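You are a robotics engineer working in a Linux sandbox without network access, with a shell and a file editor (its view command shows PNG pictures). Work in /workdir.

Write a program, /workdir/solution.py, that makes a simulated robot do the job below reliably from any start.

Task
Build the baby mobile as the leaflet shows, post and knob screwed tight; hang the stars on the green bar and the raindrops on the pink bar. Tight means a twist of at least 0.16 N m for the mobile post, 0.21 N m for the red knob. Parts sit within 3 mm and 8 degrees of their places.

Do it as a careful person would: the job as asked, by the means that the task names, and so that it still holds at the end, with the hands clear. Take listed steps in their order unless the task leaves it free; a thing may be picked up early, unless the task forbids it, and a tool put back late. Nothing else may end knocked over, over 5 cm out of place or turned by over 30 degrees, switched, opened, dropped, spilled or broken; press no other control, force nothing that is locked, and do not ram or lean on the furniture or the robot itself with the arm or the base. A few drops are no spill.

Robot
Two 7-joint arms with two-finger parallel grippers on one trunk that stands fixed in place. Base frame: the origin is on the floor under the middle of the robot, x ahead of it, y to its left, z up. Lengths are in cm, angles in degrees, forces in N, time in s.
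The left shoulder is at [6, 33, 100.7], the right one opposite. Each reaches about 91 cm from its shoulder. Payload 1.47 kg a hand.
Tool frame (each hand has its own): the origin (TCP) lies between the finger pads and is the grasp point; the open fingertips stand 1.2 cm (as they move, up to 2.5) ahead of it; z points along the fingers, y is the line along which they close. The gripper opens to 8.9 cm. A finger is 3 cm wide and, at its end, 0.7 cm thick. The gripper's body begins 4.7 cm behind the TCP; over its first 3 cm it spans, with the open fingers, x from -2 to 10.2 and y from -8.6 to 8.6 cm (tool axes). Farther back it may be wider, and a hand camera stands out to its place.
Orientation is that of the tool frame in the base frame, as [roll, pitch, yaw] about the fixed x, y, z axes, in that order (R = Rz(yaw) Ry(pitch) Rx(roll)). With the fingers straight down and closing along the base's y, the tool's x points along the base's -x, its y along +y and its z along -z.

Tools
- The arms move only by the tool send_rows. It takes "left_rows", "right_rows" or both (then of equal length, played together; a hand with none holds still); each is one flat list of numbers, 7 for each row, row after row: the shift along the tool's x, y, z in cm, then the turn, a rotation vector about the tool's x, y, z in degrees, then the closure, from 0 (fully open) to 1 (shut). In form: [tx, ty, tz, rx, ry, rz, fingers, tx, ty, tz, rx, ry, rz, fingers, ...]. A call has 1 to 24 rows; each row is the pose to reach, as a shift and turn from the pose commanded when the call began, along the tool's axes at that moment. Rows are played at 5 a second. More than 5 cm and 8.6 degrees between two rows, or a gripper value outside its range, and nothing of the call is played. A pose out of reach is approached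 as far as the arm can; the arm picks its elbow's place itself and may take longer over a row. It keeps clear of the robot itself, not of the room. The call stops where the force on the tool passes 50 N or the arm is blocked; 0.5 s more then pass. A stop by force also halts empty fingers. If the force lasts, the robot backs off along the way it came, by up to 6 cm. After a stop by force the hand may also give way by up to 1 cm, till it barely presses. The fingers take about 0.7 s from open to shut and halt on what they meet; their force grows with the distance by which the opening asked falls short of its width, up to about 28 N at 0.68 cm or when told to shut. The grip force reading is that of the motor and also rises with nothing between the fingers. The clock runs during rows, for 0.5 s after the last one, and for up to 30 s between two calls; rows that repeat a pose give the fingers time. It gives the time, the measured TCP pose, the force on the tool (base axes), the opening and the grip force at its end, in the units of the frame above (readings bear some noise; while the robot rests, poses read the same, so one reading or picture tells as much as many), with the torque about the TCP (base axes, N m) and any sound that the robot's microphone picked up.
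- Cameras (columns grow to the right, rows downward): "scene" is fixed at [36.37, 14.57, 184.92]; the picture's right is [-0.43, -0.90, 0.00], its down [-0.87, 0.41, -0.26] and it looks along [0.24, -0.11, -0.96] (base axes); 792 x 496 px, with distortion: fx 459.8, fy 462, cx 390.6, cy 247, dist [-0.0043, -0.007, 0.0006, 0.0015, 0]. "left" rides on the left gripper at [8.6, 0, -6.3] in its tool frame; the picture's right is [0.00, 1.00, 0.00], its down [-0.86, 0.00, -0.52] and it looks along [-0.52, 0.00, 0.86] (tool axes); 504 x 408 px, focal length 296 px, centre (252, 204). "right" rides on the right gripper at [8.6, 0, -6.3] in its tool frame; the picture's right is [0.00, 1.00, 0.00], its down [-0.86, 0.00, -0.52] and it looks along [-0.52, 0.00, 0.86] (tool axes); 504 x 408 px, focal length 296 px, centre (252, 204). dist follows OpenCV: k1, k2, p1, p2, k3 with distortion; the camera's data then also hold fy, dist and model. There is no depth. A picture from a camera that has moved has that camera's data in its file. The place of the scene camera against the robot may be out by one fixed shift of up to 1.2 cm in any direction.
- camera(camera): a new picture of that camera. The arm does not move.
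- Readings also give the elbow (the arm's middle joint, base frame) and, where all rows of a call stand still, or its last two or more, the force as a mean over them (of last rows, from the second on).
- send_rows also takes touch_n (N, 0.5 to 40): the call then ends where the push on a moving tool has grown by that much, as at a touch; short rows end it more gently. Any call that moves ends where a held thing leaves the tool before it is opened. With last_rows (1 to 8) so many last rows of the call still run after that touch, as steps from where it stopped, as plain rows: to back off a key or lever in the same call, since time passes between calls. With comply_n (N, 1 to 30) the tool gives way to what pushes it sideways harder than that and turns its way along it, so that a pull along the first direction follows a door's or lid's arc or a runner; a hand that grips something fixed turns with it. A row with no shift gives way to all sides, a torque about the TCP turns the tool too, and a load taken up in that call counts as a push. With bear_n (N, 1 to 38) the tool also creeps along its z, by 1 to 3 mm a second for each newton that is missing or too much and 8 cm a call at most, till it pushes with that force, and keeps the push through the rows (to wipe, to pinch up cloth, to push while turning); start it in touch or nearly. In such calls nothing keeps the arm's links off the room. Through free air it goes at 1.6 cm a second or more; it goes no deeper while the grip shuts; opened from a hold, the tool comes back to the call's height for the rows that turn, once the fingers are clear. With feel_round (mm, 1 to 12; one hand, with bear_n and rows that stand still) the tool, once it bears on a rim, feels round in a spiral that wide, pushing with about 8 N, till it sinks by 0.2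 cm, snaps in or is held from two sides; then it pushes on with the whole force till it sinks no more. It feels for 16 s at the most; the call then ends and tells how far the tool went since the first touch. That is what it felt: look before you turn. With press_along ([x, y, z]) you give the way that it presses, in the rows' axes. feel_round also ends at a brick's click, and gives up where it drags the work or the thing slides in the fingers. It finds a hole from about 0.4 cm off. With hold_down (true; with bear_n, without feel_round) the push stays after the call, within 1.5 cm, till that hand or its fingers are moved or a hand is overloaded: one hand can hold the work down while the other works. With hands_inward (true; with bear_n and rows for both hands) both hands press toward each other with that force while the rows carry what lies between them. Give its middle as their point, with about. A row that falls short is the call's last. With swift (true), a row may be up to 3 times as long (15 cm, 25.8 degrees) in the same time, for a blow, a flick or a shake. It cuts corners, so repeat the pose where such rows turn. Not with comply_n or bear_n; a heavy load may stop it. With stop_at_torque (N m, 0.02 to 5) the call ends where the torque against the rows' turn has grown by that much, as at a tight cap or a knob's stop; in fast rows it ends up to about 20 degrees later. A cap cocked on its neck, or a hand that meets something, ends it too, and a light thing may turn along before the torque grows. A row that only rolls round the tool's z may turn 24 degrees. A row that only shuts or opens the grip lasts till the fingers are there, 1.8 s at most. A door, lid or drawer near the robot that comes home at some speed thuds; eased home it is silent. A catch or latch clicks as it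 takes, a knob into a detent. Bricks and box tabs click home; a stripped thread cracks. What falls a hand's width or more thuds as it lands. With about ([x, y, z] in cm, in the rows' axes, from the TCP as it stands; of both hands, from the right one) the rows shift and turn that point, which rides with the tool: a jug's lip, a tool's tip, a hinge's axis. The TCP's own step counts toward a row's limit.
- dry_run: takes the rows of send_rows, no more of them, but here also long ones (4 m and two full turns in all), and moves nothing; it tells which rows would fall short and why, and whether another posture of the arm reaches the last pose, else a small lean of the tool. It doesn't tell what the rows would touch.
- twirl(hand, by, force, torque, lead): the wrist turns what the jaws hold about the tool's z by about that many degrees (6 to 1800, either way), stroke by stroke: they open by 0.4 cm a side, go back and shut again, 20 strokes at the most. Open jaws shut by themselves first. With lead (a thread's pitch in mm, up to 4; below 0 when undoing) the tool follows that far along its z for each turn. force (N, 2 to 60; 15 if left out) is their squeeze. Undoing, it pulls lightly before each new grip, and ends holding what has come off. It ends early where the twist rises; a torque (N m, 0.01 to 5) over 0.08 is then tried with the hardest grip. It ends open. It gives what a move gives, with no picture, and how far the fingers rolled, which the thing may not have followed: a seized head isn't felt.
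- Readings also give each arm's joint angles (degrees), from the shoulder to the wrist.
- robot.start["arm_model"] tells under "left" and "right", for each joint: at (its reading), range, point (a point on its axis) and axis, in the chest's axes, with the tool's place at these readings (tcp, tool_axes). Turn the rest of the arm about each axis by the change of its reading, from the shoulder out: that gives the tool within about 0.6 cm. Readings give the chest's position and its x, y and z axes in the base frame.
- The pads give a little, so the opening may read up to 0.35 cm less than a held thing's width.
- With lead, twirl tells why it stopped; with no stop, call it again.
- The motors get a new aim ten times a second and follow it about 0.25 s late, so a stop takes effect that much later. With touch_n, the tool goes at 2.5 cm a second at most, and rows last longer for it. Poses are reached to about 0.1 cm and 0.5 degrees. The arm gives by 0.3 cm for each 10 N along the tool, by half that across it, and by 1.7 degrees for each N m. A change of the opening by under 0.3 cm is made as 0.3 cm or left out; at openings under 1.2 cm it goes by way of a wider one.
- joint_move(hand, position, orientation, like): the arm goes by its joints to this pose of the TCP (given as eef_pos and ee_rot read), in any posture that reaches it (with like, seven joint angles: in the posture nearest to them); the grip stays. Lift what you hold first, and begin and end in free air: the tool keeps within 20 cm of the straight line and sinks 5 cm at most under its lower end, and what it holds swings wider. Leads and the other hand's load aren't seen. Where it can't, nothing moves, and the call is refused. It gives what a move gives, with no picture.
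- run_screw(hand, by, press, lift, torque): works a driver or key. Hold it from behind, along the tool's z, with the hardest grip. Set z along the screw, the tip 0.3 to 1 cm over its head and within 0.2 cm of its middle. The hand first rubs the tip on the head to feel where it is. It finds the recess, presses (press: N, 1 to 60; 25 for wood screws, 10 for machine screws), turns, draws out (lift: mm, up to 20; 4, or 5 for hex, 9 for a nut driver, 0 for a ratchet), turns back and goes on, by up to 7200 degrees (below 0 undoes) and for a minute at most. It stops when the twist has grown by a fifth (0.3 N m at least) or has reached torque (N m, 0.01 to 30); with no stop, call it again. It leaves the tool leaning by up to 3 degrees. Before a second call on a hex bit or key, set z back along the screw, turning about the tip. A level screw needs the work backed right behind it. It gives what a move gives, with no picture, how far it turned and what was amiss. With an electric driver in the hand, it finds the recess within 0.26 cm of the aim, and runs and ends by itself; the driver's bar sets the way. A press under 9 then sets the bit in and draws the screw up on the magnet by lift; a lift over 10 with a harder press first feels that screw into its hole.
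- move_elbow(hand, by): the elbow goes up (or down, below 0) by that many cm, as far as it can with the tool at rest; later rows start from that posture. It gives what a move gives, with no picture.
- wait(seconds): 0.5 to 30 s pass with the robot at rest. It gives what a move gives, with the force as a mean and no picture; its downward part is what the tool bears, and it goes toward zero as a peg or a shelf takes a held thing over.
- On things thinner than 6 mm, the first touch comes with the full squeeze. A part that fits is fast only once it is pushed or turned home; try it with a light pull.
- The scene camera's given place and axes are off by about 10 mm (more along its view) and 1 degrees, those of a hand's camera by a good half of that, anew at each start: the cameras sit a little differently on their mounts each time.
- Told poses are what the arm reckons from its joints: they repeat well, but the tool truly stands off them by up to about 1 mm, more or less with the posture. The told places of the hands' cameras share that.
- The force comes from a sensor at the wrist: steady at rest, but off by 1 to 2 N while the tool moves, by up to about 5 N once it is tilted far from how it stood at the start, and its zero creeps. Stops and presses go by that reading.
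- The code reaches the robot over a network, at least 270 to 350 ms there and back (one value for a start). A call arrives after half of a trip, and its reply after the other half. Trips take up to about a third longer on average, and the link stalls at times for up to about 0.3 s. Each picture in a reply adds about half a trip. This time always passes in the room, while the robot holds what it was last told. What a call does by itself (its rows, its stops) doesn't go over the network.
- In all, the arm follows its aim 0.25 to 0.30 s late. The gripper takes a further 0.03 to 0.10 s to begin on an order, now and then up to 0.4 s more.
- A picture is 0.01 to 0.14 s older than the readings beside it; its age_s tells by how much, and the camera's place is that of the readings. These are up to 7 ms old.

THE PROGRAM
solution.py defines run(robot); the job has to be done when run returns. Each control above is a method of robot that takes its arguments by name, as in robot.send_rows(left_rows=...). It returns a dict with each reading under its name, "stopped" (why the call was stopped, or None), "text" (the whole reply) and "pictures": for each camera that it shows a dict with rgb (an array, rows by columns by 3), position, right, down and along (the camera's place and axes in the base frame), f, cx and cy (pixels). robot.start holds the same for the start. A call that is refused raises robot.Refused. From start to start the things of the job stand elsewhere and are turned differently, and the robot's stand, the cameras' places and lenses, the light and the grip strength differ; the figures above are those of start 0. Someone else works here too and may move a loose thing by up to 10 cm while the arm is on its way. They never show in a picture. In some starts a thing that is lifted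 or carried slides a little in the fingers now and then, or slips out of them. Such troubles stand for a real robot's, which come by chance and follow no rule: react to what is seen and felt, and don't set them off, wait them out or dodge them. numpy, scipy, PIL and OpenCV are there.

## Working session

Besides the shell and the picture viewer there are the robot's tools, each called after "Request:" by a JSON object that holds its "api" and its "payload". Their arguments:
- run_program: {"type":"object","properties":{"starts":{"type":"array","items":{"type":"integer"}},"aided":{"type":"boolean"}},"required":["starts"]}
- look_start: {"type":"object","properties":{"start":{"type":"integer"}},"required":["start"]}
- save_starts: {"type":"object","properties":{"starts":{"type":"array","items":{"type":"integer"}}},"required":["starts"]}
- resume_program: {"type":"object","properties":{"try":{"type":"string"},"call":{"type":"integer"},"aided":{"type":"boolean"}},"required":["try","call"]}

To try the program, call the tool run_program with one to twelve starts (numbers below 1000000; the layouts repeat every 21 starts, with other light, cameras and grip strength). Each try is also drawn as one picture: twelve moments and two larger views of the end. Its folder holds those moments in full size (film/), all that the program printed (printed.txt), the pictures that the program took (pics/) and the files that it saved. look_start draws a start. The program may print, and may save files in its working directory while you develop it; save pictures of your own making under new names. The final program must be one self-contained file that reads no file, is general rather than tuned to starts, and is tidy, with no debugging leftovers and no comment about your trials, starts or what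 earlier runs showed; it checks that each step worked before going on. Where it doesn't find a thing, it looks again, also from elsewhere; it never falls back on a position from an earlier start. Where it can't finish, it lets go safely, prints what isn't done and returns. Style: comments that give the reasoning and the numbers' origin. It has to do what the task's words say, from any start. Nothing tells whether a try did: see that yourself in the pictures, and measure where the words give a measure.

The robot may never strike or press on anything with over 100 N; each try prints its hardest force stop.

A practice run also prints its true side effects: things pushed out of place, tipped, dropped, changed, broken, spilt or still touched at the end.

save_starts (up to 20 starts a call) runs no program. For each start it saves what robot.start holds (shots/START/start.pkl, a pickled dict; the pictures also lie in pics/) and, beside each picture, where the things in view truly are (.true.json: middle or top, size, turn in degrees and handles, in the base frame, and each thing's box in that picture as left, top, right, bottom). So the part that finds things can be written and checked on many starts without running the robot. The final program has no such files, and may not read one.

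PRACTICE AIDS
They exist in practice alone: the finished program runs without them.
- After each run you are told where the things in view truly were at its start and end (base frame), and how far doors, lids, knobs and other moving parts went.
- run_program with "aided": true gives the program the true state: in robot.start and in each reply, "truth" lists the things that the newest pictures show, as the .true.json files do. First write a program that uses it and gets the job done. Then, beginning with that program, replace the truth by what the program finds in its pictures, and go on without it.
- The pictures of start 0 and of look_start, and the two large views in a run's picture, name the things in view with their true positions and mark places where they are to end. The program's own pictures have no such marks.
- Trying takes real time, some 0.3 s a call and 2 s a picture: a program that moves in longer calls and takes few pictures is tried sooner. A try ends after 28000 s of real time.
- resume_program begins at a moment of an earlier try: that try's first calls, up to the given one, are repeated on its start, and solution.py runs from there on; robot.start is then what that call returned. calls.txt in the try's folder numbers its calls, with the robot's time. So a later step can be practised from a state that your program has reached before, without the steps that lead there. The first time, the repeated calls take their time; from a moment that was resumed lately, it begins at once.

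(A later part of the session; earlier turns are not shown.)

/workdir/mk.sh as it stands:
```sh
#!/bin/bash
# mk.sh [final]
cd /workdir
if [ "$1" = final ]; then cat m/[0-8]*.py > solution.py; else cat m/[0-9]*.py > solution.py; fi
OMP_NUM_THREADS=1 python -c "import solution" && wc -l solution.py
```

```bash
cd /workdir; sed -n 1,300p m/6_job.py
```

```text
# ---------------------------------------------------------------- building the mobile

# Each part's height over its seat when its hole first meets the stud below it.
MEETS = {POST: 1.3, DRUM: 5.8, GREEN: 2.8, PINK: 2.0, KNOB: 1.2}
PITCH = 0.125  # of both threads, as for M8
STIFF = 0.09   # a twist that tells of the seat; a running thread takes about 0.03 N m
STUD = 26.8, 0.74  # the TCP's height that keeps the fingertips over the bars, and the stud's width
ATTEMPTS = 15


def top_hold(shape):
    """The TCP's height on the axis of a screw, and the screw's width there."""
    holds = on_axis(holds_of(shape)).dearer(0)
    return holds.poses[0, 2, 3], holds.widths[0]


class Job(Handling):
    """The leaflet's steps. Each can be begun again from whatever a failed attempt has left."""

    def add_to_mobile(self, part, seat, colour=None):
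        self.mobile.shape = self.mobile.shape.plus(part.shape, seat, colour)
        self.bodies.remove(part)

    def remove_from_mobile(self, part):
        hung, self.hung = self.hung, {}
        self.mobile.shape = Shape('wood', [p for p in self.mobile.shape.pieces if p.colour != 'mask'])
        self.bodies += hung
        part.pose, part.sure = self.mobile.pose @ hung.pop(part), False
        for other, seat in hung.items():
            self.book(other, seat)

    def sites(self):
        """Places for the foot where the builder can work upright over the mobile."""
        sites = grid(100, 1) + TABLE * Z
        # Only if the table stands far off may the foot's rim overhang its edge, by 1.5 cm at most.
        sites = sites[self.off_table(sites) < -6]
        excess = (np.maximum(level_distance(sites, self.builder.chain.shoulder) - NEAR, 0)
                  + 0.9 * np.maximum(self.off_table(sites) + 7.5, 0))
        return sites[excess < excess.min() + 0.3]

    def lanes(self, sites):
        """For each other thing and each site: whether it is in the foot's way, and their gap there."""
        lanes = np.linspace(place(self.mobile.pose) + 0 * sites, sites, 15)[..., :2]
        gaps = np.array([cKDTree(carry(body.pose, body.shape.skin)[:, :2]).query(lanes)[0]
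                         for body in self.others(self.mobile)]) - 7.55
        # A part that lies close by the foot now is no hindrance if the foot leaves it behind.
        return gaps.min(1) < np.minimum(0.8, gaps[:, 0] - 0.1), gaps[:, -1]

    def place_foot(self):
        """Slides the foot by its stud to one of the sites."""
        foot, shoulder, sites = self.mobile, self.builder.chain.shoulder, self.sites()
        for _ in range(12):
            if not foot.sure:
                self.find(foot)
            here = place(foot.pose)
            if level_distance(here, shoulder) < max(NEAR + 2, level_distance(sites, shoulder).max() + 1):
                return
            blocks, gaps = self.lanes(sites)
            best = (level_distance(sites, here) / 5 + 4 * blocks.sum(0)
                    + (ramp(gaps, 6, 0) * ~blocks).sum(0)).argmin()
            lane = shift(np.linspace(0 * here, sites[best] - here, 5)) @ foot.pose
            if blocks[:, best].any():
                self.clear_away(self.others(foot)[blocks[:, best].argmax()],
                                [foot.at(pose) for pose in lane], lane[-1])
            else:
                self.slide_foot(lane)
        raise Trouble('the foot stays out of reach')

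    def make_room(self):
        """Moves the parts that the growing mobile would shut off."""
        for part in self.others(self.leaflet, self.mobile, self.post):
            for arms in [[self.user(part)]] + 4 * [self.arms]:  # if need be, it is handed on later
                room = Room(self.others(part) + [Body('mobile', ENVELOPE, self.mobile.pose)])
                if self.handy(part, arms, room) or part is self.knob and self.handy(part, self.arms, room, from_above):
                    break
                self.clear_away(part, [], self.mobile.pose)

    def slide_foot(self, lane):
        foot, room, options = self.mobile, Room(self.others(self.mobile)), []
        for arm in self.arms:
            holds = holds_of(FOOT)
            for pose in lane[::2]:
                holds = usable(arm, room, pose, 0 * Z, holds)
            options.append((arm, holds))
        if not cheapest(options):
            raise Trouble('no hand reaches the stud of the foot')
        arm, holds = cheapest(options)
        self.take(arm, foot, holds)
        way = (place(lane[-1]) - place(arm.pose @ foot.pose)) * (X + Y)
        if norm(way - place(lane[-1]) + place(lane[0])) < 1:  # else it was moved, and the lane is void
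            arm.feel(shift(way) @ arm.pose, 0.5, 12)
        self.sight(foot, [self.release(arm)])

    def sight_mobile(self, views):
        """Measures the mobile; it is sought round its place if it is not there."""
        mobile, hiding = self.mobile, self.hiding(self.mobile)
        result, = fit([mobile], [STANDING], views, hiding)
        if result.support < CLOSE:
            self.believe(mobile, self.sought(mobile, views[-1:], hiding, mobile.middle))
            raise Trouble('the mobile is not where it was')
        # A lean of the fit comes from the camera's error; the top, which is nearest, is what counts.
        top = mobile.shape.corners[:, 2].max() * Z
        mobile.pose = frame(Z, result.body.pose[:3, 0], carry(result.body.pose, top[None])[0] - top)

    def bring(self, arm, goal):
        """Takes the held part to its way in, and measures both it and the mobile from there.

        The part hides its own place, so the hand looks from a little to each side; it arrives on
        the side away from the table's edge. The post, wood like the foot, only stands out against
        the table, so it goes farther out on that side, and does so last.
        """
        self.mobile.pose[2, 3] = TABLE
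        entry = self.mobile.pose[:3, :3] @ goal.entry
        station = shift(entry) @ self.mobile.pose @ goal.seat @ inverse(arm.held.pose)
        side = unit(np.cross(entry, place(station @ arm.camera.told) - place(station @ arm.held.pose)))
        side = min(side, -side, key=lambda way: self.off_table(place(station) + way))
        room, views, near = Room(self.others()), [], np.array((3.5, 2, 0))
        for offsets in (-near, (11, 8, *near)) if arm.held is self.post else (near, -near):
            peeks = shift(np.outer(offsets, side)) @ station
            free = (arm.strain(peeks) < 6) & (arm.clearance(room, peeks, arm.chain.solve(peeks)[0]) > 1)
            self.go(arm, peeks[free.argmax() if free.any() else -1])
            views.append(arm.look())
        if not self.check_grip(arm, views[-1]):
            raise Trouble(f'the {arm.held.name} sits oddly in the fingers')
        self.sight_mobile(views)

    def over_seat(self, part, seat, height, offset=(0, 0, 0)):
        """The tool pose that holds the part at that height over its seat, off by (x, y, twist)."""
        x, y, twist = offset
        return shift((x, y, height)) @ self.mobile.pose @ seat @ turn(twist * Z) @ inverse(part.pose)

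    def height_over(self, part, seat):
        pose = part.holder.pose @ part.pose if part.holder else part.pose
        return pose[2, 3] - (self.mobile.pose @ seat)[2, 3]

    def lower(self, arm, part, seat, home=0.3):
        """Lowers the part over the stud or the post till it rests less than home over its seat.

        The mobile tips at about 2 N sideways, so a part that misses the stud is lifted and tried
        again beside that spot. Once round the stud, it is rubbed into its 0.5 mm of play.
        """
        self.mobile.pose[2, 3] = TABLE
        meets, offset = MEETS[part.shape], np.zeros(3)
        arm.settle(self.over_seat(part, seat, meets + 0.8))
        idle, height, tries, rubs = arm.force, meets, 0, 0
        while tries < 36 and rubs < 10:
            if height > meets - 0.25:
                # A sunflower's seeds cover a disc evenly; a thread is caught from 0.8 mm off.
                offset = 0.07 * tries ** 0.5 * toward(137.5 * tries)
                if tries:
                    arm.settle(self.over_seat(part, seat, meets + 0.3, offset))
                caught = arm.feel(self.over_seat(part, seat, meets - 0.4, offset), 0.07, 2.5)
                tries += 1
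            else:
                self.rub(arm, part, seat, offset, rubs)
                offset = offset + 0.05 * (arm.force - idle) * (X + Y)  # the post pushes it to the middle
                caught, rubs = False, rubs + 1
            if not (caught or arm.feel(self.over_seat(part, seat, -0.6, offset), 0.12, 2.5) or rubs):
                arm.line(self.over_seat(part, seat, meets, offset), 1.5)
                raise Trouble(f'the {part.name} met nothing')
            height = self.height_over(part, seat)
            if height > meets + 0.15:  # it has slid down between the pads
                part.pose = shift((meets - height) * arm.pose[2, :3]) @ part.pose
            # Below the last edge, a part is only held askew and settles once it is let go.
            if height < home or rubs > 2 and height < 0.5:
                return
        arm.line(self.over_seat(part, seat, meets + 1, offset), 0.5)
        part.sure = False  # it may be held the wrong way round, so it is to be put down and taken anew
        raise Trouble(f'the {part.name} catches on the post')

    def rub(self, arm, part, seat, offset, number):
        """Spirals out and in again with a little twist, under a push that no bar swings from."""
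        height, reach = self.height_over(part, seat), (0.3, 0.2, 0.4)[number % 3]
        spiral = [reach * np.sin(k * np.pi / 24) ** 0.7 * toward(35 * k + 100 * number)
                  + 1.5 * np.sin(k * np.pi / 4) * Z for k in range(1, 24)] + [0 * Z]
        arm.send([self.over_seat(part, seat, height, offset + each) for each in spiral],
                 bear_n=2.5, press_along=(-arm.pose[2, :3]).tolist())
        arm.line(shift(0.12 * Z) @ arm.pose)

    def misfit(self, part, seat, views, slack):
        """The part's pose in its seat's frame as the views show it, or None if it is not there.

        Mobile and part are fitted in the same views, so the camera's error drops out.
        """
        mobile, others = self.mobile, self.others(self.mobile, part)
        whole = Body('mobile', mobile.shape.plus(part.shape, seat, 'mask'), mobile.pose)
        pose = fit([whole], [STANDING], views, others)[0].body.pose
        result, = fit([part.at(pose @ seat)], [slack], views, others + [mobile.at(pose)])
        return inverse(pose @ seat) @ result.body.pose if result.support > CLOSE else None

    def on_seat(self, part, seat, views):
        """The post centres a part, so only its height and its lean can be wrong."""
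        error = self.misfit(part, seat, views, (0.03, 0.03, 1, 3, 3, 3))
        return error is not None and abs(error[2, 3]) < 0.4 and angle_between(error[:3, 2], Z) < 4

    def on_post(self, part, height):
        """Whether a loose part is round the mobile's axis, at most that high over its seat."""
        return (not part.holder and level_distance(place(part.pose), place(self.mobile.pose)) < 0.6
                and abs(self.height_over(part, PLACES[part.shape][0])) < height)

    def locate_both(self, part):
        for body in (self.mobile, part):
            if not body.sure and not body.holder:
                self.find(body)

    def stack(self, part):
        """Puts the drum or a bar over the post."""
        self.locate_both(part)
        seat, entry = PLACES[part.shape][0], (MEETS[part.shape] + 1.5) * Z
        if self.on_post(part, 0.4) and (part is self.drum or part.pose[2, 2] > 0):
            views = self.inspect(part.middle)  # it has fallen into its place
        else:
            if part is not self.drum and part.pose[2, 2] * (-1 if part.holder else 1) < -0.4:
                self.turn_over(part)
            spins = turns(Z, (0, 180) if part is self.pink else range(0, 360, 30))
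            goals = [Goal(seat @ spin, entry, (part is self.green) * self.crowding(spin)) for spin in spins]
            arm, goal = self.fetch(part, Errand([self.builder], goals))
            self.bring(arm, goal)
            self.lower(arm, part, goal.seat)
            views = [self.release(arm)]
        if part is self.green:  # from now on the green bar gives the mobile its heading
            self.mobile.pose = frame(Z, part.pose[:3, 0], place(self.mobile.pose))
        if not self.on_seat(part, seat, views):
            part.sure = False
            raise Trouble(f'the {part.name} is not on its seat')
        self.add_to_mobile(part, seat)

    def crowding(self, spin):
        """A price for pegs that would stand out over the parts that are stacked next."""
        pegs = carry(self.mobile.pose @ spin, 13.8 * np.array([X, Y, -X, -Y]))
        return sum(3 * ramp(level_distance(pegs, body.middle).min(), 12, 4)
                   for body in (self.pink, self.knob) if body.pose is not None)

    # ------------------------------------------------------------ the two screws

    def screw(self, part, start, torque):
        self.locate_both(part)
        if not (self.on_post(part, MEETS[part.shape] - 0.35) and part.pose[2, 2] > 0.99):
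            start(part, [Goal(PLACES[part.shape][0] @ spin, (MEETS[part.shape] + 1.5) * Z, 0)
                         for spin in SPINS[::2]])
        self.tighten(part, torque)
        self.add_to_mobile(part, PLACES[part.shape][0])

    def start_post(self, post, goals):
        """Sets the post on its stud and, as it is tall, turns it till the thread has taken it."""
        arm, goal = self.fetch(post, Errand([self.builder], goals, on_axis))
        # The post is round, so the wrist may begin far back and have a long stroke before it.
        roll = -arm.outward * arm.chain.solve(self.over_seat(post, goal.seat, 0)[None])[0][0, 6]
        goal = goal._replace(seat=goal.seat @ turn((roll + 100) * Z))
        self.bring(arm, goal)
        self.lower(arm, post, goal.seat, MEETS[POST] - 0.4)
        stroke = [swing(arm.pose, place(self.mobile.pose), -angle * Z) for angle in range(8, 161, 8)]
        arm.send(stroke, bear_n=5, press_along=(-arm.pose[2, :3]).tolist())
        if not -0.2 < self.height_over(post, goal.seat) < MEETS[POST] - 0.35:
            raise Trouble('the thread did not take the post')
        arm.unload()
        arm.let_go(2.5)

    def start_knob(self, knob, goals):
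        """Sets the knob on its stud, where it stays by itself; so either hand and a slanting hold will do."""
        arm, goal = self.fetch(knob, Errand(self.arms, goals, from_above))
        self.bring(arm, goal)
        self.lower(arm, knob, goal.seat, MEETS[KNOB] - 0.4)
        arm.unload()
        arm.let_go(BACK)

    def hover(self, point, width):
        """Opens the builder's fingers over a point; views from opposite sides cancel each other's error."""
        arm = self.builder
        arm.fingers(width + SPARE)
        self.go(arm, arm.upright(point + 3.5 * Z, 40))
        views = [arm.look()]
        arm.roll_to(arm.pose @ turn(-180 * Z), -180)
        return views + [arm.look()]

    def tighten(self, part, torque):
        """Turns a screw, stroke by stroke, till the wrist has felt more than that twist."""
        arm, seat = self.builder, PLACES[part.shape][0]
        over, width = top_hold(part.shape)
        views = self.hover(place(part.pose) + over * Z, width)
        if not self.believe(part, fit([part], [UPRIGHT], views, self.hiding(part))[0]):
            part.sure = self.mobile.sure = False
            raise Trouble(f'the {part.name} is not where it was')
        self.mobile.pose[:2, 3] = carry(part.pose, over * Z[None])[0, :2]
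        height, rolled, twists = max(self.height_over(part, seat), 0), 0, []
        for _ in range(16):
            start = arm.upright(place(self.mobile.pose @ seat) + (over + height) * Z, -140)
            if rolled:
                arm.roll_to(start, -rolled)
            else:
                arm.approach(start)
            # A push keeps the foot from turning, but uses up some of the pads' hold; if the twist
            # falls short, more push and less are tried by turns.
            rolled, twist = self.stroke(part, (5, 8, 3)[len(twists) % 3], torque + 0.07)
            height = max(height - PITCH * rolled / 360, 0)
            twists += [twist] if twist > STIFF else []
            # The reading is good to 0.02 N m. A weak grip may not give all of the margin aimed at.
            if max(twists, default=0) > torque + (0.07 if len(twists) < 3 else 0.03):
```

```bash
cd /workdir; sed -n 301,600p m/6_job.py
```

```text
                break
        else:
            raise Trouble(f'the {part.name} does not get tight')
        arm.let_go(BACK)
        views = self.hover(place(self.mobile.pose @ seat) + over * Z, width)
        if part is self.knob:  # the bars may have turned along
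            self.believe(self.mobile, self.turned(self.mobile.pose, views, self.others(self.mobile)))
        if not self.on_seat(part, seat, views):
            raise Trouble(f'the {part.name} is tight but not on its seat')

    def stroke(self, part, push, enough):
        """Grips a screw, turns it and lets go; returns the angle and the highest twist read.

        The pads slip at about 0.3 N m and would then roll the mobile sideways. So the hand turns
        fast only while the thread runs freely; else by steps of 4 degrees, each adding 0.06 N m.
        """
        arm, width = self.builder, top_hold(part.shape)[1]
        idle, weight, top = arm.torque[2], arm.force[2], arm.pose[2, 3]
        rolled, twists, steps = 0, [0], 4
        held = arm.grip(width)
        while held and rolled < (290 if steps else 230) and max(twists) < enough:
            before = arm.pose
            if steps:
                stopped = arm.send(before @ turns(Z, (2, 4)), bear_n=push)
                twists.append(arm.torque[2] - idle)
            else:
                stopped = arm.send(before @ turns(Z, (15, 30, 45, 60)), bear_n=push, stop_at_torque=STIFF)
            steps = 4 if stopped or arm.torque[2] - idle > STIFF else max(steps - 1, 0)
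            rolled += rotation_vector(inverse(before) @ arm.pose)[2]
            held = arm.gap > width - 0.5
            # Slipping pads also sink, and must not come to rub on the bar under the knob.
            if np.greater(twists, STIFF).sum() > 8 or top - arm.pose[2, 3] > 0.45:
                break
        if not held:
            part.sure = self.mobile.sure = False
            raise Trouble(f'the {part.name} is not between the fingers')
        # The arm has given 0.03 cm for each newton, and would lurch if let go under that load.
        arm.send([arm.pose @ shift(-0.03 * (arm.force[2] - weight) * Z)])
        arm.fingers(width + SPARE)
        return rolled, max(twists)

    # ------------------------------------------------------------ the ornaments

    def turn_mobile(self, angle):
        """Turns the whole mobile clockwise, so that neither thread comes loose.

        It goes in portions, since after half a turn the two ends of a bar could not be told apart.
        """
        for _ in range(6):
            if angle < 10:
                return
            before = self.mobile.pose
            self.move_mobile(angle / np.ceil(angle / 151))
            angle += rotation_vector(inverse(before) @ self.mobile.pose)[2]
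        raise Trouble('the mobile does not turn')

    def move_mobile(self, angle, way=0 * X):
        """Lifts the mobile by its knob, or else by the post's stud, to turn it and carry it that way."""
        arm, mobile, (over, width) = self.builder, self.mobile, top_hold(KNOB)
        top = PLACES[KNOB][0][2, 3] + over
        if self.knob in self.bodies:
            top, width = STUD
        self.sight_mobile(self.hover(place(mobile.pose) + top * Z, width))
        start = arm.upright(place(mobile.pose) + top * Z, -angle / 2)
        arm.roll_to(shift(3.5 * Z) @ start, 140 - angle / 2)
        arm.approach(start)
        if not arm.grip(width):
            mobile.sure = False
            raise Trouble('the fingers did not get the mobile')
        # A dragged foot would take as much twist as the pads hold, or would tip the mobile.
        lift = 0.6 + norm(way) / 25
        arm.line(shift(lift * Z) @ start, 0.15)
        # It starts and stops gently, so that the ornaments do not swing.
        ease = (1 - np.cos(np.linspace(0, np.pi, 25)[1:])) / 2
        arm.send(shift(np.outer(ease, way)) @ arm.pose @ turns(Z, angle * ease))
        arm.feel(shift((start[2, 3] - 0.1 - arm.pose[2, 3]) * Z) @ arm.pose, 0.1, 5)
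        mobile.pose = shift((place(arm.pose) - place(start)) * (X + Y)) @ mobile.pose
        arm.let_go(BACK)
        # The pads may have slipped, so it has turned by anything up to that angle.
        views = [arm.look()]
        self.believe(mobile, self.turned(mobile.pose @ turn(-angle / 2 * Z), views, self.others(mobile)))
        self.sight_mobile(views)

    def free(self, body):
        """A part that has fallen close by the mobile is freed by carrying the mobile off."""
        here, sites = place(self.mobile.pose), self.sites()
        sites = sites[level_distance(sites, here) < 20]
        if self.post not in self.bodies and 7 < level_distance(body.middle, here) < 22 and len(sites):
            blocks, gaps = self.lanes(sites)
            prices = ramp(gaps, 10, 0).sum(0) + level_distance(sites, here) / 25
            order = np.argsort(prices)
            sites = sites[order[~blocks.any(0)[order]]]
            for site in sites[np.sort(thin(sites, 4))[:8]]:
                mobile = self.mobile.at(shift(site - here) @ self.mobile.pose)
                if self.handy(body, self.arms, Room(self.others(body, self.mobile) + [mobile])):
                    return self.move_mobile(0, site - here)
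        return super().free(body)

    def pegs(self, shape, angle=0):
        """The goals for an ornament, priced for the mobile turned by that angle.

        The ring goes over a free peg's end bead, centred on the peg.
        """
        pose = self.mobile.pose @ turn(-angle * Z)
        return [Goal(shift(PLAY * Z) @ seat, 4.5 * seat[:3, 2],
                     0.5 * self.hazard(place(pose @ seat @ shift(4.5 * Z))))
                for seat in self.free_seats(shape)]

    def choose_ornament(self, loose):
        """The one to hang next, and by how much to turn the mobile for it; None if no turn helps."""
        options = []
        for angle, part in itertools.product(range(0, 271, 30), loose):
            mobile = self.mobile.at(self.mobile.pose @ turn(-angle * Z))
            errand = Errand(self.arms, self.pegs(part.shape, angle))
            plan = self.plan(part, errand, Room(self.others(part, self.mobile) + [mobile]), mobile.pose)
            if plan:
                options.append((plan[2].prices[0] + 2.5 * (angle > 0) + angle / 200, part, angle))
        return min(options, key=lambda option: option[0], default=(0, loose[0], None))[1:]

    def prepare(self, loose):
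        """Turns the mobile, and if need be moves an ornament, so that one can be hung; returns it."""
        for _ in range(6):
            part, angle = self.choose_ornament(loose)
            if angle == 0 or angle and not part.holder:
                self.turn_mobile(angle)
                return part
            if part.holder:
                self.move_aside(part, Errand([part.holder]))
                continue
            if not self.handy(part, self.arms, Room(self.others(part))):
                # Midway between two bars, a hand has the most room to get at it.
                bearing = heading(carry(inverse(self.mobile.pose), part.middle[None])[0])
                self.turn_mobile((55 - bearing) % 90 - 10)
            self.clear_away(part, [], self.mobile.pose)
        raise Trouble(f'there is no way to hang the {part.name}')

    def hang(self, shape):
        """Hangs one more ornament of this kind on its bar."""
        loose = [body for body in self.bodies if body.shape is shape]
        loose = [body for body in loose if body.holder] or loose
        for part in loose:
            self.locate_both(part)
        for part, goal in itertools.product(loose, self.pegs(shape)):
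            seat = shift(-PLAY * Z) @ goal.seat
            if not part.holder and norm(place(part.pose) - place(self.mobile.pose @ seat)) < 1:
                if self.hangs(part, seat, self.inspect(part.middle)):  # it has fallen into its place
                    return self.book(part, seat)
        part = self.prepare(loose)
        arm, goal = self.fetch(part, Errand(self.arms, self.pegs(shape)))
        self.bring(arm, goal)
        seat, home = shift(-PLAY * Z) @ goal.seat, self.over_seat(part, goal.seat, 0)
        outside = shift(self.mobile.pose[:3, :3] @ goal.entry) @ home
        arm.settle(outside)
        if arm.feel(home, 0.2, 2):
            arm.line(outside, 1)
            raise Trouble(f'the {part.name} met the end of its peg')
        self.sight_mobile([arm.look()])
        # A ring comes to rest about 1 mm farther out on its peg than it is let go.
        arm.settle(self.over_seat(part, seat @ shift(-0.1 * Z), 0.1))
        # The view along the peg is a poor judge of depth, so a doubt is settled from above.
        if not (self.hangs(part, seat, [self.release(arm)]) or self.hangs(part, seat, self.inspect(part.middle))):
            part.sure = False
            raise Trouble(f'the {part.name} does not hang in its place')
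        self.book(part, seat)

    def hangs(self, part, seat, views):
        """Whether it hangs between the bar's end and the bead, where it has 0.5 cm of play each way."""
        error = self.misfit(part, seat, views, (0.5, 0.5, 0.3, 8, 8, 8))
        return error is not None and norm(error[:2, 3]) < 0.5 and abs(error[2, 3]) < 0.7

    def book(self, part, seat):
        # It may swing, so it is no guide to the mobile's pose; it only hides and hinders.
        self.hung[part] = seat
        self.add_to_mobile(part, seat, 'mask')

    def review(self):
        """Goes round till all four ornaments hang right; turning the mobile shakes them along their pegs."""
        for tolerance in np.linspace(0.18, 0.26, 5):  # 3 mm are allowed, and the measure is good to 0.4 mm
            while len(self.hung) < 4:
                self.hang(next(body.shape for body in self.bodies if body.shape in (STAR, RAINDROP)))
            if all([self.centre(part, seat, tolerance) for part, seat in list(self.hung.items())]):
                for arm in self.arms:
                    self.park(arm)
                return
        raise Trouble('the ornaments do not stay in their places')

    def centre(self, part, seat, tolerance):
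        """Brings an ornament to the middle of its peg; True if it was there already."""
        if not self.mobile.sure:
            self.find(self.mobile)
        ring = self.mobile.pose @ seat
        views = self.inspect(place(ring), ring[:3, 2])
        self.sight_mobile(views)
        self.remove_from_mobile(part)
        error = self.misfit(part, seat, views, (0.5, 0.5, 0.01, 8, 8, 8))  # the peg sets its height
        if error is None or not self.hangs(part, seat, views):
            return False
        along = carry(error, part.shape.centre[None])[0, 2]
        if abs(along) > tolerance:
            self.slide(part, seat, along)
        self.book(part, seat)
        return abs(along) <= tolerance

    def slide(self, part, seat, along):
        """Grips an ornament's ring on its peg, and moves it back by the distance that it is off."""
        seat, holds = seat @ shift(along * Z), holds_of(part.shape)
        # Opening fingers draw back, so they had best not point along the peg.
        holds = holds.dearer(np.where(holds.widths == RING, 2 * np.abs(holds.poses[:, 2, 2]), np.inf))
        part.pose, room = self.mobile.pose @ seat, Room(self.others(part))
        way = -along * part.pose[:3, 2]
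        choice = cheapest((arm, usable(arm, room, part.pose, way, holds)) for arm in self.arms)
        if not choice:
            return self.turn_mobile(90)
        arm, hold = choice[0], choice[1].poses[0]
        arm.fingers(RING + SPARE)
        self.go(arm, part.pose @ hold @ shift(-BACK * Z))
        self.sight_mobile([arm.look()])
        self.mobile.pose[2, 3] = TABLE
        arm.line(self.mobile.pose @ seat @ hold @ shift(-(BACK - 1) * Z))
        arm.approach(self.mobile.pose @ seat @ hold)
        if arm.grip(RING):
            goal = shift(way) @ arm.pose
            for lift in (0.4, 0.1):  # clear of the peg, which must not be pressed down
                arm.settle(shift(lift * Z) @ goal)
        arm.let_go(BACK)

    # ------------------------------------------------------------ when an attempt fails

    def attempt(self, step, *arguments):
        """Tries a step till it works; False if it never does."""
        # A bad picture can leave a fit or a choice with nothing to work on, which numpy refuses.
        setbacks = Trouble, self.robot.Refused, ValueError, IndexError
        for number in range(ATTEMPTS):
            if number % 3 == 2:  # what keeps failing may rest on a wrong belief
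                for body in self.others():
                    body.sure = False
            try:
                step(*arguments)
                return True
            except setbacks as setback:
                print(f'Trying again: {setback}.')
            for arm in self.arms:
                with contextlib.suppress(*setbacks):
                    self.withdraw(arm)
        return False

    def withdraw(self, arm):
        """Gets a hand away from whatever it was at."""
        if arm.held is self.mobile:
            arm.unload()
        if arm.pose[2, 3] > TABLE + 33 or arm.parked:  # well over the finished mobile
            return
        if not arm.held and arm.closure == 1:
            arm.fingers(arm.gap + SPARE)
        ways = [straight(arm.pose, shift(BACK * way) @ arm.pose, 1.0) for way in (Z, -arm.pose[:3, 2])]
        room = Room(self.others())
        best = max(ways[:1] if arm.held else ways, key=lambda poses: arm.leeway(room, poses).mean())
        arm.feel(best[-1], 0.5, 6)

    def give_up(self):
        """Puts down what is held and takes the hands away."""
        def clear():
            for arm in self.arms:
                if arm.held:
                    self.move_aside(arm.held, Errand([arm]))
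            for arm in self.arms:
                self.park(arm)

        self.attempt(clear)


def run(robot):
    job = Job(robot)
    steps = [('looking round', job.survey), ('finding the parts', job.find_rest),
             ('placing the foot', job.place_foot), ('making room', job.make_room),
             ('screwing the post tight', job.screw, job.post, job.start_post, 0.16),
             ('stacking the drum', job.stack, job.drum),
             ('stacking the green bar', job.stack, job.green),
             ('stacking the pink bar', job.stack, job.pink),
             ('screwing the knob tight', job.screw, job.knob, job.start_knob, 0.21),
             ('hanging the first star', job.hang, STAR), ('hanging the second star', job.hang, STAR),
             ('hanging the first raindrop', job.hang, RAINDROP),
             ('hanging the second raindrop', job.hang, RAINDROP), ('the last check', job.review)]
    for number, (name, *step) in enumerate(steps):
        if not job.attempt(*step):
            job.give_up()
            print('Not done:', ', '.join(name for name, *_ in steps[number:]) + '.')
            return
        print(f'Done: {name}.')
```

```bash
cd /workdir; echo '{"views":1}' > w/cfg.json; ./mk.sh final; cp solution.py w/final_056.py; python -m pyflakes solution.py 2>/dev/null | head; grep -n "open(\|pickle\|import os" solution.py | head
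```

```text
2461 solution.py
```

Request:
{"api": "run_program", "payload": {"starts": [213,214,215,216,217,218,219,220,221,222,223,224]}}

```text
start 213: the program ran to its end; ended at 2758 s after 1488 calls; force stops 0; side effects: none; picture: runs/056_start213/film.png
truly, at the start (base frame, cm): mobile foot middle [62.2, -7.1, 75.9], turned -156.0 degrees; mobile drum middle [85.5, 25.6, 75.5], turned 71.0 degrees; green cross bar middle [53.8, 23.6, 74.8], turned 78.0 degrees; pink cross bar middle [73.7, 33.9, 74.8], turned -95.0 degrees; wooden star middle [58.8, -22.9, 74.8], turned -70.0 degrees; wooden star middle [70.3, -30.0, 74.8], turned -90.0 degrees; wooden raindrop middle [70.7, -38.9, 74.8], turned -75.0 degrees; wooden raindrop middle [71.8, -21.7, 74.8], turned -87.0 degrees; mobile post middle [87.1, -0.1, 75.6], turned 26.0 degrees; red knob middle [69.4, 7.5, 75.4], turned 142.0 degrees
truly, at the end (base frame, cm): mobile foot middle [55.8, -3.9, 75.9], turned 10.0 degrees; mobile drum middle [55.8, -3.9, 94.9], turned -63.0 degrees; green cross bar middle [55.8, -3.9, 97.2], turned -165.0 degrees; pink cross bar middle [55.8, -3.9, 97.2], turned 105.0 degrees; wooden star middle [66.6, -0.8, 93.9], turned 105.0 degrees; wooden star middle [44.9, -6.8, 93.9], turned -75.0 degrees; wooden raindrop middle [52.8, 6.9, 93.4], turned -165.0 degrees; wooden raindrop middle [58.8, -14.9, 93.4], turned 15.0 degrees; mobile post middle [55.8, -3.9, 87.8], turned -49.0 degrees; red knob middle [55.8, -3.9, 99.4], turned -66.0 degrees
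Done: looking round.
Done: finding the parts.
Done: placing the foot.
Done: making room.
Done: screwing the post tight.
Done: stacking the drum.
Done: stacking the green bar.
Trying again: the pink bar slipped out of the fingers.
Trying again: the pink bar slipped out of the fingers.
Trying again: the pink bar slipped out of the fingers.
Trying again: the pink bar slipped out of the fingers.
Done: stacking the pink bar.
Trying again: the knob slipped out of the fingers.
Trying again: the knob catches on the post.
Trying again: the knob slipped out of the fingers.
Done: screwing the knob tight.
Done: hanging the first star.
Done: hanging the second star.
Done: hanging the first raindrop.
Done: hanging the second raindrop.
Done: the last check.

start 214: the program ran to its end; ended at 1875 s after 1043 calls; force stops 0; side effects: none; picture: runs/056_start214/film.png
truly, at the start (base frame, cm): mobile foot middle [63.3, -7.3, 75.9], turned 106.0 degrees; mobile drum middle [80.1, 20.3, 75.5], turned -78.0 degrees; green cross bar middle [59.3, 19.0, 74.8], turned -89.0 degrees; pink cross bar middle [65.2, 21.0, 74.8], turned -90.0 degrees; wooden star middle [62.3, -23.3, 74.8], turned -89.0 degrees; wooden star middle [80.3, -36.8, 74.8], turned -77.0 degrees; wooden raindrop middle [67.1, -34.6, 74.8], turned -115.0 degrees; wooden raindrop middle [75.9, -21.6, 74.8], turned -106.0 degrees; mobile post middle [71.7, 15.6, 75.6], turned -102.0 degrees; red knob middle [79.2, 0.3, 75.4], turned 50.0 degrees
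truly, at the end (base frame, cm): mobile foot middle [62.0, 4.8, 75.9], turned 8.0 degrees; mobile drum middle [62.0, 4.7, 94.9], turned 150.0 degrees; green cross bar middle [62.0, 4.8, 97.2], turned 23.0 degrees; pink cross bar middle [62.0, 4.8, 97.2], turned -69.0 degrees; wooden star middle [51.7, 0.6, 93.9], turned -68.0 degrees; wooden star middle [72.2, 9.1, 93.9], turned 112.0 degrees; wooden raindrop middle [57.9, 15.2, 93.4], turned -159.0 degrees; wooden raindrop middle [66.2, -5.7, 93.4], turned 21.0 degrees; mobile post middle [62.0, 4.8, 87.8], turned 82.0 degrees; red knob middle [62.0, 4.8, 99.4], turned -57.0 degrees
Done: looking round.
Done: finding the parts.
Done: placing the foot.
Done: making room.
Done: screwing the post tight.
Done: stacking the drum.
Done: stacking the green bar.
Done: stacking the pink bar.
Done: screwing the knob tight.
Done: hanging the first star.
Done: hanging the second star.
Done: hanging the first raindrop.
Done: hanging the second raindrop.
Done: the last check.

start 215: the program ran to its end; ended at 1838 s after 983 calls; force stops 0; side effects: none; picture: runs/056_start215/film.png
truly, at the start (base frame, cm): mobile foot middle [60.7, 3.0, 75.9], turned 74.0 degrees; mobile drum middle [71.7, 32.6, 75.5], turned 161.0 degrees; green cross bar middle [52.6, 33.3, 74.8], turned -97.0 degrees; pink cross bar middle [61.0, 34.5, 74.8], turned 92.0 degrees; wooden star middle [57.2, -13.1, 74.8], turned -53.0 degrees; wooden star middle [72.9, -24.7, 74.8], turned -109.0 degrees; wooden raindrop middle [58.8, -25.7, 74.8], turned -63.0 degrees; wooden raindrop middle [70.0, -12.2, 74.8], turned -97.0 degrees; mobile post middle [89.7, 19.5, 75.6], turned -74.0 degrees; red knob middle [74.4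, 22.5, 75.4], turned -139.0 degrees
truly, at the end (base frame, cm): mobile foot middle [60.6, 2.8, 75.9], turned -65.0 degrees; mobile drum middle [60.6, 2.9, 94.9], turned -22.0 degrees; green cross bar middle [60.6, 2.8, 97.2], turned 26.0 degrees; pink cross bar middle [60.6, 2.9, 97.2], turned 116.0 degrees; wooden star middle [70.8, 7.9, 93.9], turned 114.0 degrees; wooden star middle [50.5, -1.9, 93.9], turned -64.0 degrees; wooden raindrop middle [55.8, 12.8, 93.4], turned -156.0 degrees; wooden raindrop middle [65.5, -7.3, 93.4], turned 25.0 degrees; mobile post middle [60.6, 2.8, 87.8], turned -2.0 degrees; red knob middle [60.6, 2.8, 99.4], turned 32.0 degrees
Done: looking round.
Done: finding the parts.
Done: placing the foot.
Done: making room.
Done: screwing the post tight.
Done: stacking the drum.
Done: stacking the green bar.
Done: stacking the pink bar.
Done: screwing the knob tight.
Done: hanging the first star.
Done: hanging the second star.
Done: hanging the first raindrop.
Trying again: the raindrop slipped out of the fingers.
Done: hanging the second raindrop.
Done: the last check.

start 216: the program ran to its end; ended at 1676 s after 931 calls; force stops 0; side effects: none; picture: runs/056_start216/film.png
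truly, at the start (base frame, cm): mobile foot middle [69.2, -2.8, 75.9], turned -11.0 degrees; mobile drum middle [77.5, 31.0, 75.5], turned -174.0 degrees; green cross bar middle [57.5, 37.3, 74.8], turned 49.0 degrees; pink cross bar middle [87.5, 12.8, 74.8], turned -78.0 degrees; wooden star middle [56.7, -17.2, 74.8], turned -74.0 degrees; wooden star middle [76.2, -25.4, 74.8], turned -86.0 degrees; wooden raindrop middle [63.5, -34.1, 74.8], turned -87.0 degrees; wooden raindrop middle [73.5, -16.3, 74.8], turned -89.0 degrees; mobile post middle [67.8, 17.8, 75.6], turned 153.0 degrees; red knob middle [54.7, 0.1, 75.4], turned -149.0 degrees
truly, at the end (base frame, cm): mobile foot middle [62.5, 8.9, 75.9], turned -64.0 degrees; mobile drum middle [62.5, 8.8, 94.9], turned 138.0 degrees; green cross bar middle [62.4, 8.9, 97.2], turned -11.0 degrees; pink cross bar middle [62.4, 8.8, 97.2], turned 79.0 degrees; wooden star middle [51.4, 11.0, 93.9], turned -101.0 degrees; wooden star middle [73.4, 6.8, 93.9], turned 79.0 degrees; wooden raindrop middle [64.7, 19.8, 93.4], turned 169.0 degrees; wooden raindrop middle [60.3, -2.3, 93.4], turned -11.0 degrees; mobile post middle [62.5, 8.9, 87.8], turned 108.0 degrees; red knob middle [62.5, 8.9, 99.4], turned 98.0 degrees
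Done: looking round.
Done: finding the parts.
Done: placing the foot.
Done: making room.
Done: screwing the post tight.
Done: stacking the drum.
Done: stacking the green bar.
Trying again: the fingers did not get the pink bar.
Done: stacking the pink bar.
Done: screwing the knob tight.
Done: hanging the first star.
Done: hanging the second star.
Done: hanging the first raindrop.
Done: hanging the second raindrop.
Done: the last check.

start 217: the program ran to its end; ended at 1679 s after 949 calls; force stops 0; side effects: none; picture: runs/056_start217/film.png
truly, at the start (base frame, cm): mobile foot middle [70.6, -4.0, 75.9], turned 3.0 degrees; mobile drum middle [75.5, 23.2, 75.5], turned 100.0 degrees; green cross bar middle [51.4, 25.6, 74.8], turned -86.0 degrees; pink cross bar middle [59.0, 33.6, 74.8], turned 101.0 degrees; wooden star middle [57.0, -23.5, 74.8], turned -117.0 degrees; wooden star middle [72.1, -30.8, 74.8], turned -84.0 degrees; wooden raindrop middle [54.9, -36.4, 74.8], turned -97.0 degrees; wooden raindrop middle [71.8, -19.9, 74.8], turned -88.0 degrees; mobile post middle [56.0, -1.0, 75.6], turned -69.0 degrees; red knob middle [68.1, 19.7, 75.4], turned -138.0 degrees
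truly, at the end (base frame, cm): mobile foot middle [63.6, 10.2, 75.9], turned -112.0 degrees; mobile drum middle [63.6, 10.2, 94.9], turned -44.0 degrees; green cross bar middle [63.6, 10.2, 97.2], turned -177.0 degrees; pink cross bar middle [63.6, 10.2, 97.2], turned 93.0 degrees; wooden star middle [52.4, 9.5, 93.9], turned -88.0 degrees; wooden star middle [74.7, 10.9, 93.9], turned 93.0 degrees; wooden raindrop middle [64.2, -1.2, 93.4], turned 2.0 degrees; wooden raindrop middle [63.1, 21.3, 93.4], turned -177.0 degrees; mobile post middle [63.6, 10.2, 87.8], turned -130.0 degrees; red knob middle [63.6, 10.2, 99.4], turned -80.0 degrees
Done: looking round.
Done: finding the parts.
Done: placing the foot.
Done: making room.
Done: screwing the post tight.
Done: stacking the drum.
Done: stacking the green bar.
Done: stacking the pink bar.
Done: screwing the knob tight.
Done: hanging the first star.
Done: hanging the second star.
Done: hanging the first raindrop.
Done: hanging the second raindrop.
Done: the last check.

start 218: the program ran to its end; ended at 2193 s after 1193 calls; force stops 0; side effects: none; picture: runs/056_start218/film.png
truly, at the start (base frame, cm): mobile foot middle [60.7, -15.6, 75.9], turned -160.0 degrees; mobile drum middle [64.7, 1.3, 75.5], turned -19.0 degrees; green cross bar middle [54.2, 10.4, 74.8], turned -101.0 degrees; pink cross bar middle [79.9, 10.4, 74.8], turned 95.0 degrees; wooden star middle [57.6, -34.0, 74.8], turned -72.0 degrees; wooden star middle [74.8, -47.0, 74.8], turned -85.0 degrees; wooden raindrop middle [56.1, -43.6, 74.8], turned -76.0 degrees; wooden raindrop middle [78.5, -35.0, 74.8], turned -105.0 degrees; mobile post middle [87.4, -16.3, 75.6], turned -163.0 degrees; red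 knob middle [62.0, 9.7, 75.4], turned 134.0 degrees
truly, at the end (base frame, cm): mobile foot middle [57.5, -3.2, 75.9], turned 36.0 degrees; mobile drum middle [57.5, -3.1, 94.9], turned -180.0 degrees; green cross bar middle [57.5, -3.1, 97.2], turned -164.0 degrees; pink cross bar middle [57.5, -3.1, 97.2], turned -74.0 degrees; wooden star middle [46.8, -6.2, 93.9], turned -74.0 degrees; wooden star middle [68.4, 0.0, 93.9], turned 106.0 degrees; wooden raindrop middle [54.4, 7.7, 93.4], turned -164.0 degrees; wooden raindrop middle [60.7, -13.9, 93.4], turned 16.0 degrees; mobile post middle [57.5, -3.2, 87.8], turned -162.0 degrees; red knob middle [57.5, -3.2, 99.4], turned 56.0 degrees
Done: looking round.
Done: finding the parts.
Trying again: the drum slipped out of the fingers.
Trying again: the fingers did not get the foot.
Done: placing the foot.
Done: making room.
Trying again: the post slipped out of the fingers.
Done: screwing the post tight.
Done: stacking the drum.
Done: stacking the green bar.
Done: stacking the pink bar.
Done: screwing the knob tight.
Done: hanging the first star.
Done: hanging the second star.
Done: hanging the first raindrop.
Done: hanging the second raindrop.
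Done: the last check.

start 219: the program ran to its end; ended at 1916 s after 1061 calls; force stops 0; side effects: none; picture: runs/056_start219/film.png
truly, at the start (base frame, cm): mobile foot middle [62.3, 3.4, 75.9], turned 175.0 degrees; mobile drum middle [77.3, 31.8, 75.5], turned -176.0 degrees; green cross bar middle [55.1, 37.7, 74.8], turned 93.0 degrees; pink cross bar middle [60.2, 31.0, 74.8], turned -90.0 degrees; wooden star middle [58.5, -11.5, 74.8], turned -67.0 degrees; wooden star middle [76.2, -23.3, 74.8], turned -127.0 degrees; wooden raindrop middle [60.8, -22.8, 74.8], turned -74.0 degrees; wooden raindrop middle [77.9, -9.1, 74.8], turned -83.0 degrees; mobile post middle [73.6, 21.3, 75.6], turned 0.0 degrees; red knob middle [84.1, -0.2, 75.4], turned 27.0 degrees
truly, at the end (base frame, cm): mobile foot middle [61.3, 3.1, 75.9], turned 22.0 degrees; mobile drum middle [61.2, 3.0, 94.9], turned 35.0 degrees; green cross bar middle [61.2, 3.1, 97.2], turned 0.0 degrees; pink cross bar middle [61.2, 3.1, 97.2], turned -91.0 degrees; wooden star middle [50.0, 3.2, 93.9], turned -91.0 degrees; wooden star middle [72.4, 3.1, 93.9], turned 89.0 degrees; wooden raindrop middle [61.3, 14.4, 93.4], turned 180.0 degrees; wooden raindrop middle [61.1, -8.3, 93.4], turned -1.0 degrees; mobile post middle [61.3, 3.1, 87.8], turned 16.0 degrees; red knob middle [61.3, 3.1, 99.4], turned -39.0 degrees
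Done: looking round.
Done: finding the parts.
Done: placing the foot.
Done: making room.
Done: screwing the post tight.
Done: stacking the drum.
Done: stacking the green bar.
Done: stacking the pink bar.
Done: screwing the knob tight.
Done: hanging the first star.
Done: hanging the second star.
Done: hanging the first raindrop.
Done: hanging the second raindrop.
Done: the last check.

start 220: the program ran to its end; ended at 1944 s after 1020 calls; force stops 0; side effects: none; picture: runs/056_start220/film.png
truly, at the start (base frame, cm): mobile foot middle [56.0, 33.2, 75.9], turned -139.0 degrees; mobile drum middle [49.1, 50.2, 75.5], turned 175.0 degrees; green cross bar middle [32.3, 43.7, 74.8], turned -44.0 degrees; pink cross bar middle [31.0, 52.5, 74.8], turned -44.0 degrees; wooden star middle [59.7, 18.1, 74.8], turned -49.0 degrees; wooden star middle [82.2, 18.2, 74.8], turned -19.0 degrees; wooden raindrop middle [70.2, 8.2, 74.8], turned -48.0 degrees; wooden raindrop middle [76.6, 30.5, 74.8], turned -44.0 degrees; mobile post middle [63.1, 58.4, 75.6], turned -7.0 degrees; red knob middle [37.4, 59.1, 75.4], turned -72.0 degrees
truly, at the end (base frame, cm): mobile foot middle [56.0, 33.6, 75.9], turned -172.0 degrees; mobile drum middle [56.1, 33.6, 94.9], turned 106.0 degrees; green cross bar middle [56.1, 33.6, 97.2], turned 142.0 degrees; pink cross bar middle [56.1, 33.6, 97.2], turned 53.0 degrees; wooden star middle [50.0, 60.1, 74.8], turned -61.0 degrees; wooden star middle [47.6, 40.2, 93.9], turned -128.0 degrees; wooden raindrop middle [70.2, 8.2, 74.8], turned -48.0 degrees; wooden raindrop middle [40.1, 70.1, 74.8], turned 0.0 degrees; mobile post middle [56.0, 33.6, 87.8], turned -20.0 degrees; red knob middle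 [56.0, 33.6, 99.4], turned -176.0 degrees
Done: looking round.
Done: finding the parts.
Done: placing the foot.
Done: making room.
Done: screwing the post tight.
Done: stacking the drum.
Done: stacking the green bar.
Done: stacking the pink bar.
Done: screwing the knob tight.
Done: hanging the first star.
Trying again: the mobile is not where it was.
Trying again: the star met the end of its peg.
Trying again: the star met the end of its peg.
Trying again: the star met the end of its peg.
Trying again: the star met the end of its peg.
Trying again: the star met the end of its peg.
Trying again: the star met the end of its peg.
Trying again: the star met the end of its peg.
Trying again: the star met the end of its peg.
Trying again: the star met the end of its peg.
Trying again: the star met the end of its peg.
Trying again: the star met the end of its peg.
Trying again: the star met the end of its peg.
Trying again: the star met the end of its peg.
Trying again: the star met the end of its peg.
Not done: hanging the second star, hanging the first raindrop, hanging the second raindrop, the last check.

start 221: the program ran to its end; ended at 1826 s after 1024 calls; force stops 0; side effects: none; picture: runs/056_start221/film.png
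truly, at the start (base frame, cm): mobile foot middle [65.9, -6.5, 75.9], turned -28.0 degrees; mobile drum middle [68.2, 24.9, 75.5], turned 176.0 degrees; green cross bar middle [52.6, 15.8, 74.8], turned 90.0 degrees; pink cross bar middle [60.2, 25.9, 74.8], turned -95.0 degrees; wooden star middle [59.2, -22.4, 74.8], turned -105.0 degrees; wooden star middle [73.5, -32.4, 74.8], turned -111.0 degrees; wooden raindrop middle [59.5, -34.6, 74.8], turned -108.0 degrees; wooden raindrop middle [73.3, -23.0, 74.8], turned -94.0 degrees; mobile post middle [88.0, 1.3, 75.6], turned -79.0 degrees; red knob middle [79.3, 15.0, 75.4], turned -119.0 degrees
truly, at the end (base frame, cm): mobile foot middle [57.1, -1.5, 75.9], turned 170.0 degrees; mobile drum middle [57.1, -1.5, 94.9], turned -1.0 degrees; green cross bar middle [57.1, -1.5, 97.2], turned -2.0 degrees; pink cross bar middle [57.0, -1.5, 97.2], turned 87.0 degrees; wooden star middle [45.8, -1.1, 93.9], turned -92.0 degrees; wooden star middle [68.3, -1.9, 93.9], turned 87.0 degrees; wooden raindrop middle [57.7, 9.8, 93.4], turned 177.0 degrees; wooden raindrop middle [56.5, -12.7, 93.4], turned -3.0 degrees; mobile post middle [57.1, -1.5, 87.8], turned 132.0 degrees; red knob middle [57.1, -1.5, 99.4], turned 84.0 degrees
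Done: looking round.
Done: finding the parts.
Done: placing the foot.
Done: making room.
Done: screwing the post tight.
Done: stacking the drum.
Done: stacking the green bar.
Done: stacking the pink bar.
Done: screwing the knob tight.
Done: hanging the first star.
Done: hanging the second star.
Done: hanging the first raindrop.
Done: hanging the second raindrop.
Done: the last check.

start 222: the program ran to its end; ended at 1734 s after 998 calls; force stops 0; side effects: none; picture: runs/056_start222/film.png
truly, at the start (base frame, cm): mobile foot middle [79.6, 1.6, 75.9], turned 10.0 degrees; mobile drum middle [72.9, 25.8, 75.5], turned -157.0 degrees; green cross bar middle [59.0, 26.0, 74.8], turned -90.0 degrees; pink cross bar middle [65.2, 26.0, 74.8], turned -90.0 degrees; wooden star middle [63.1, -17.3, 74.8], turned -84.0 degrees; wooden star middle [76.6, -27.7, 74.8], turned -98.0 degrees; wooden raindrop middle [63.1, -27.7, 74.8], turned -95.0 degrees; wooden raindrop middle [75.6, -17.5, 74.8], turned -81.0 degrees; mobile post middle [56.4, 7.0, 75.6], turned -73.0 degrees; red knob middle [71.5, 35.5, 75.4], turned -136.0 degrees
truly, at the end (base frame, cm): mobile foot middle [65.5, 16.3, 75.9], turned -109.0 degrees; mobile drum middle [65.5, 16.3, 94.9], turned 53.0 degrees; green cross bar middle [65.5, 16.3, 97.2], turned -176.0 degrees; pink cross bar middle [65.5, 16.3, 97.2], turned -86.0 degrees; wooden star middle [54.3, 15.6, 93.9], turned -86.0 degrees; wooden star middle [76.7, 17.2, 93.9], turned 94.0 degrees; wooden raindrop middle [64.7, 27.7, 93.4], turned -176.0 degrees; wooden raindrop middle [66.2, 5.1, 93.4], turned 4.0 degrees; mobile post middle [65.5, 16.3, 87.8], turned 49.0 degrees; red knob middle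 [65.5, 16.3, 99.4], turned 74.0 degrees
Done: looking round.
Done: finding the parts.
Done: placing the foot.
Done: making room.
Done: screwing the post tight.
Done: stacking the drum.
Done: stacking the green bar.
Done: stacking the pink bar.
Done: screwing the knob tight.
Done: hanging the first star.
Done: hanging the second star.
Done: hanging the first raindrop.
Done: hanging the second raindrop.
Done: the last check.

start 223: the program ran to its end; ended at 1810 s after 987 calls; force stops 0; side effects: none; picture: runs/056_start223/film.png
truly, at the start (base frame, cm): mobile foot middle [63.3, -14.4, 75.9], turned 73.0 degrees; mobile drum middle [72.0, 17.5, 75.5], turned -160.0 degrees; green cross bar middle [53.6, 12.9, 74.8], turned -85.0 degrees; pink cross bar middle [62.9, 12.1, 74.8], turned -83.0 degrees; wooden star middle [58.5, -31.9, 74.8], turned -60.0 degrees; wooden star middle [71.6, -42.5, 74.8], turned -115.0 degrees; wooden raindrop middle [57.0, -47.5, 74.8], turned -100.0 degrees; wooden raindrop middle [71.9, -30.3, 74.8], turned -111.0 degrees; mobile post middle [86.9, -13.7, 75.6], turned -153.0 degrees; red knob middle [82.7, -1.8, 75.4], turned -42.0 degrees
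truly, at the end (base frame, cm): mobile foot middle [56.2, -2.1, 75.9], turned -75.0 degrees; mobile drum middle [56.2, -2.1, 94.9], turned 7.0 degrees; green cross bar middle [56.2, -2.1, 97.2], turned -162.0 degrees; pink cross bar middle [56.2, -2.1, 97.2], turned -73.0 degrees; wooden star middle [45.5, -5.5, 93.9], turned -72.0 degrees; wooden star middle [66.9, 1.4, 93.9], turned 108.0 degrees; wooden raindrop middle [59.5, -12.9, 93.4], turned 17.0 degrees; wooden raindrop middle [52.9, 8.7, 93.4], turned -163.0 degrees; mobile post middle [56.2, -2.1, 87.8], turned -137.0 degrees; red knob middle [56.2, -2.1, 99.4], turned -35.0 degrees
Done: looking round.
Done: finding the parts.
Trying again: the left fingers met something.
Done: placing the foot.
Done: making room.
Done: screwing the post tight.
Done: stacking the drum.
Done: stacking the green bar.
Done: stacking the pink bar.
Done: screwing the knob tight.
Done: hanging the first star.
Done: hanging the second star.
Done: hanging the first raindrop.
Done: hanging the second raindrop.
Done: the last check.

start 224: the program ran to its end; ended at 1776 s after 975 calls; force stops 0; side effects: none; picture: runs/056_start224/film.png
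truly, at the start (base frame, cm): mobile foot middle [66.3, -8.8, 75.9], turned -73.0 degrees; mobile drum middle [84.1, -18.5, 75.5], turned 48.0 degrees; green cross bar middle [57.0, 22.0, 74.8], turned -89.0 degrees; pink cross bar middle [80.7, 5.7, 74.8], turned -8.0 degrees; wooden star middle [58.2, -28.3, 74.8], turned -83.0 degrees; wooden star middle [71.2, -40.5, 74.8], turned -95.0 degrees; wooden raindrop middle [59.8, -42.0, 74.8], turned -71.0 degrees; wooden raindrop middle [78.7, -28.6, 74.8], turned -113.0 degrees; mobile post middle [50.7, -12.8, 75.6], turned -98.0 degrees; red knob middle [71.9, 20.1, 75.4], turned 97.0 degrees
truly, at the end (base frame, cm): mobile foot middle [57.0, -1.9, 75.9], turned 144.0 degrees; mobile drum middle [57.0, -1.9, 94.9], turned -39.0 degrees; green cross bar middle [57.0, -1.8, 97.2], turned 180.0 degrees; pink cross bar middle [57.0, -1.9, 97.2], turned 89.0 degrees; wooden star middle [45.7, -1.9, 93.9], turned -90.0 degrees; wooden star middle [68.2, -1.9, 93.9], turned 90.0 degrees; wooden raindrop middle [57.1, 9.4, 93.4], turned 179.0 degrees; wooden raindrop middle [56.8, -13.1, 93.4], turned -1.0 degrees; mobile post middle [57.0, -1.9, 87.8], turned 10.0 degrees; red knob middle [57.0, -1.9, 99.4], turned -64.0 degrees
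Done: looking round.
Done: finding the parts.
Done: placing the foot.
Done: making room.
Done: screwing the post tight.
Done: stacking the drum.
Done: stacking the green bar.
Done: stacking the pink bar.
Done: screwing the knob tight.
Done: hanging the first star.
Done: hanging the second star.
Done: hanging the first raindrop.
Done: hanging the second raindrop.
Done: the last check.
```

```bash
cd /workdir; ls runs/056_start220 | head -30; ls runs/056_start220/pics | wc -l; tail -5 runs/056_start220/calls.txt | cut -c1-300; ls runs/056_start220/film; cat runs/056_start220/printed.txt | head -5
```

```text
calls.txt
film
film.png
pics
printed.txt
solution.py
318
1016 1936.3 s send_rows
1017 1937.7 s wait
1018 1938.0 s camera
1019 1941.5 s send_rows
1020 1943.8 s joint_move
00_0s.png
01_44s.png
02_166s.png
03_247s.png
04_361s.png
05_558s.png
06_772s.png
07_1176s.png
08_1388s.png
09_1525s.png
10_1750s.png
11_1944s.png
Done: looking round.
Done: finding the parts.
Done: placing the foot.
Done: making room.
Done: screwing the post tight.
```

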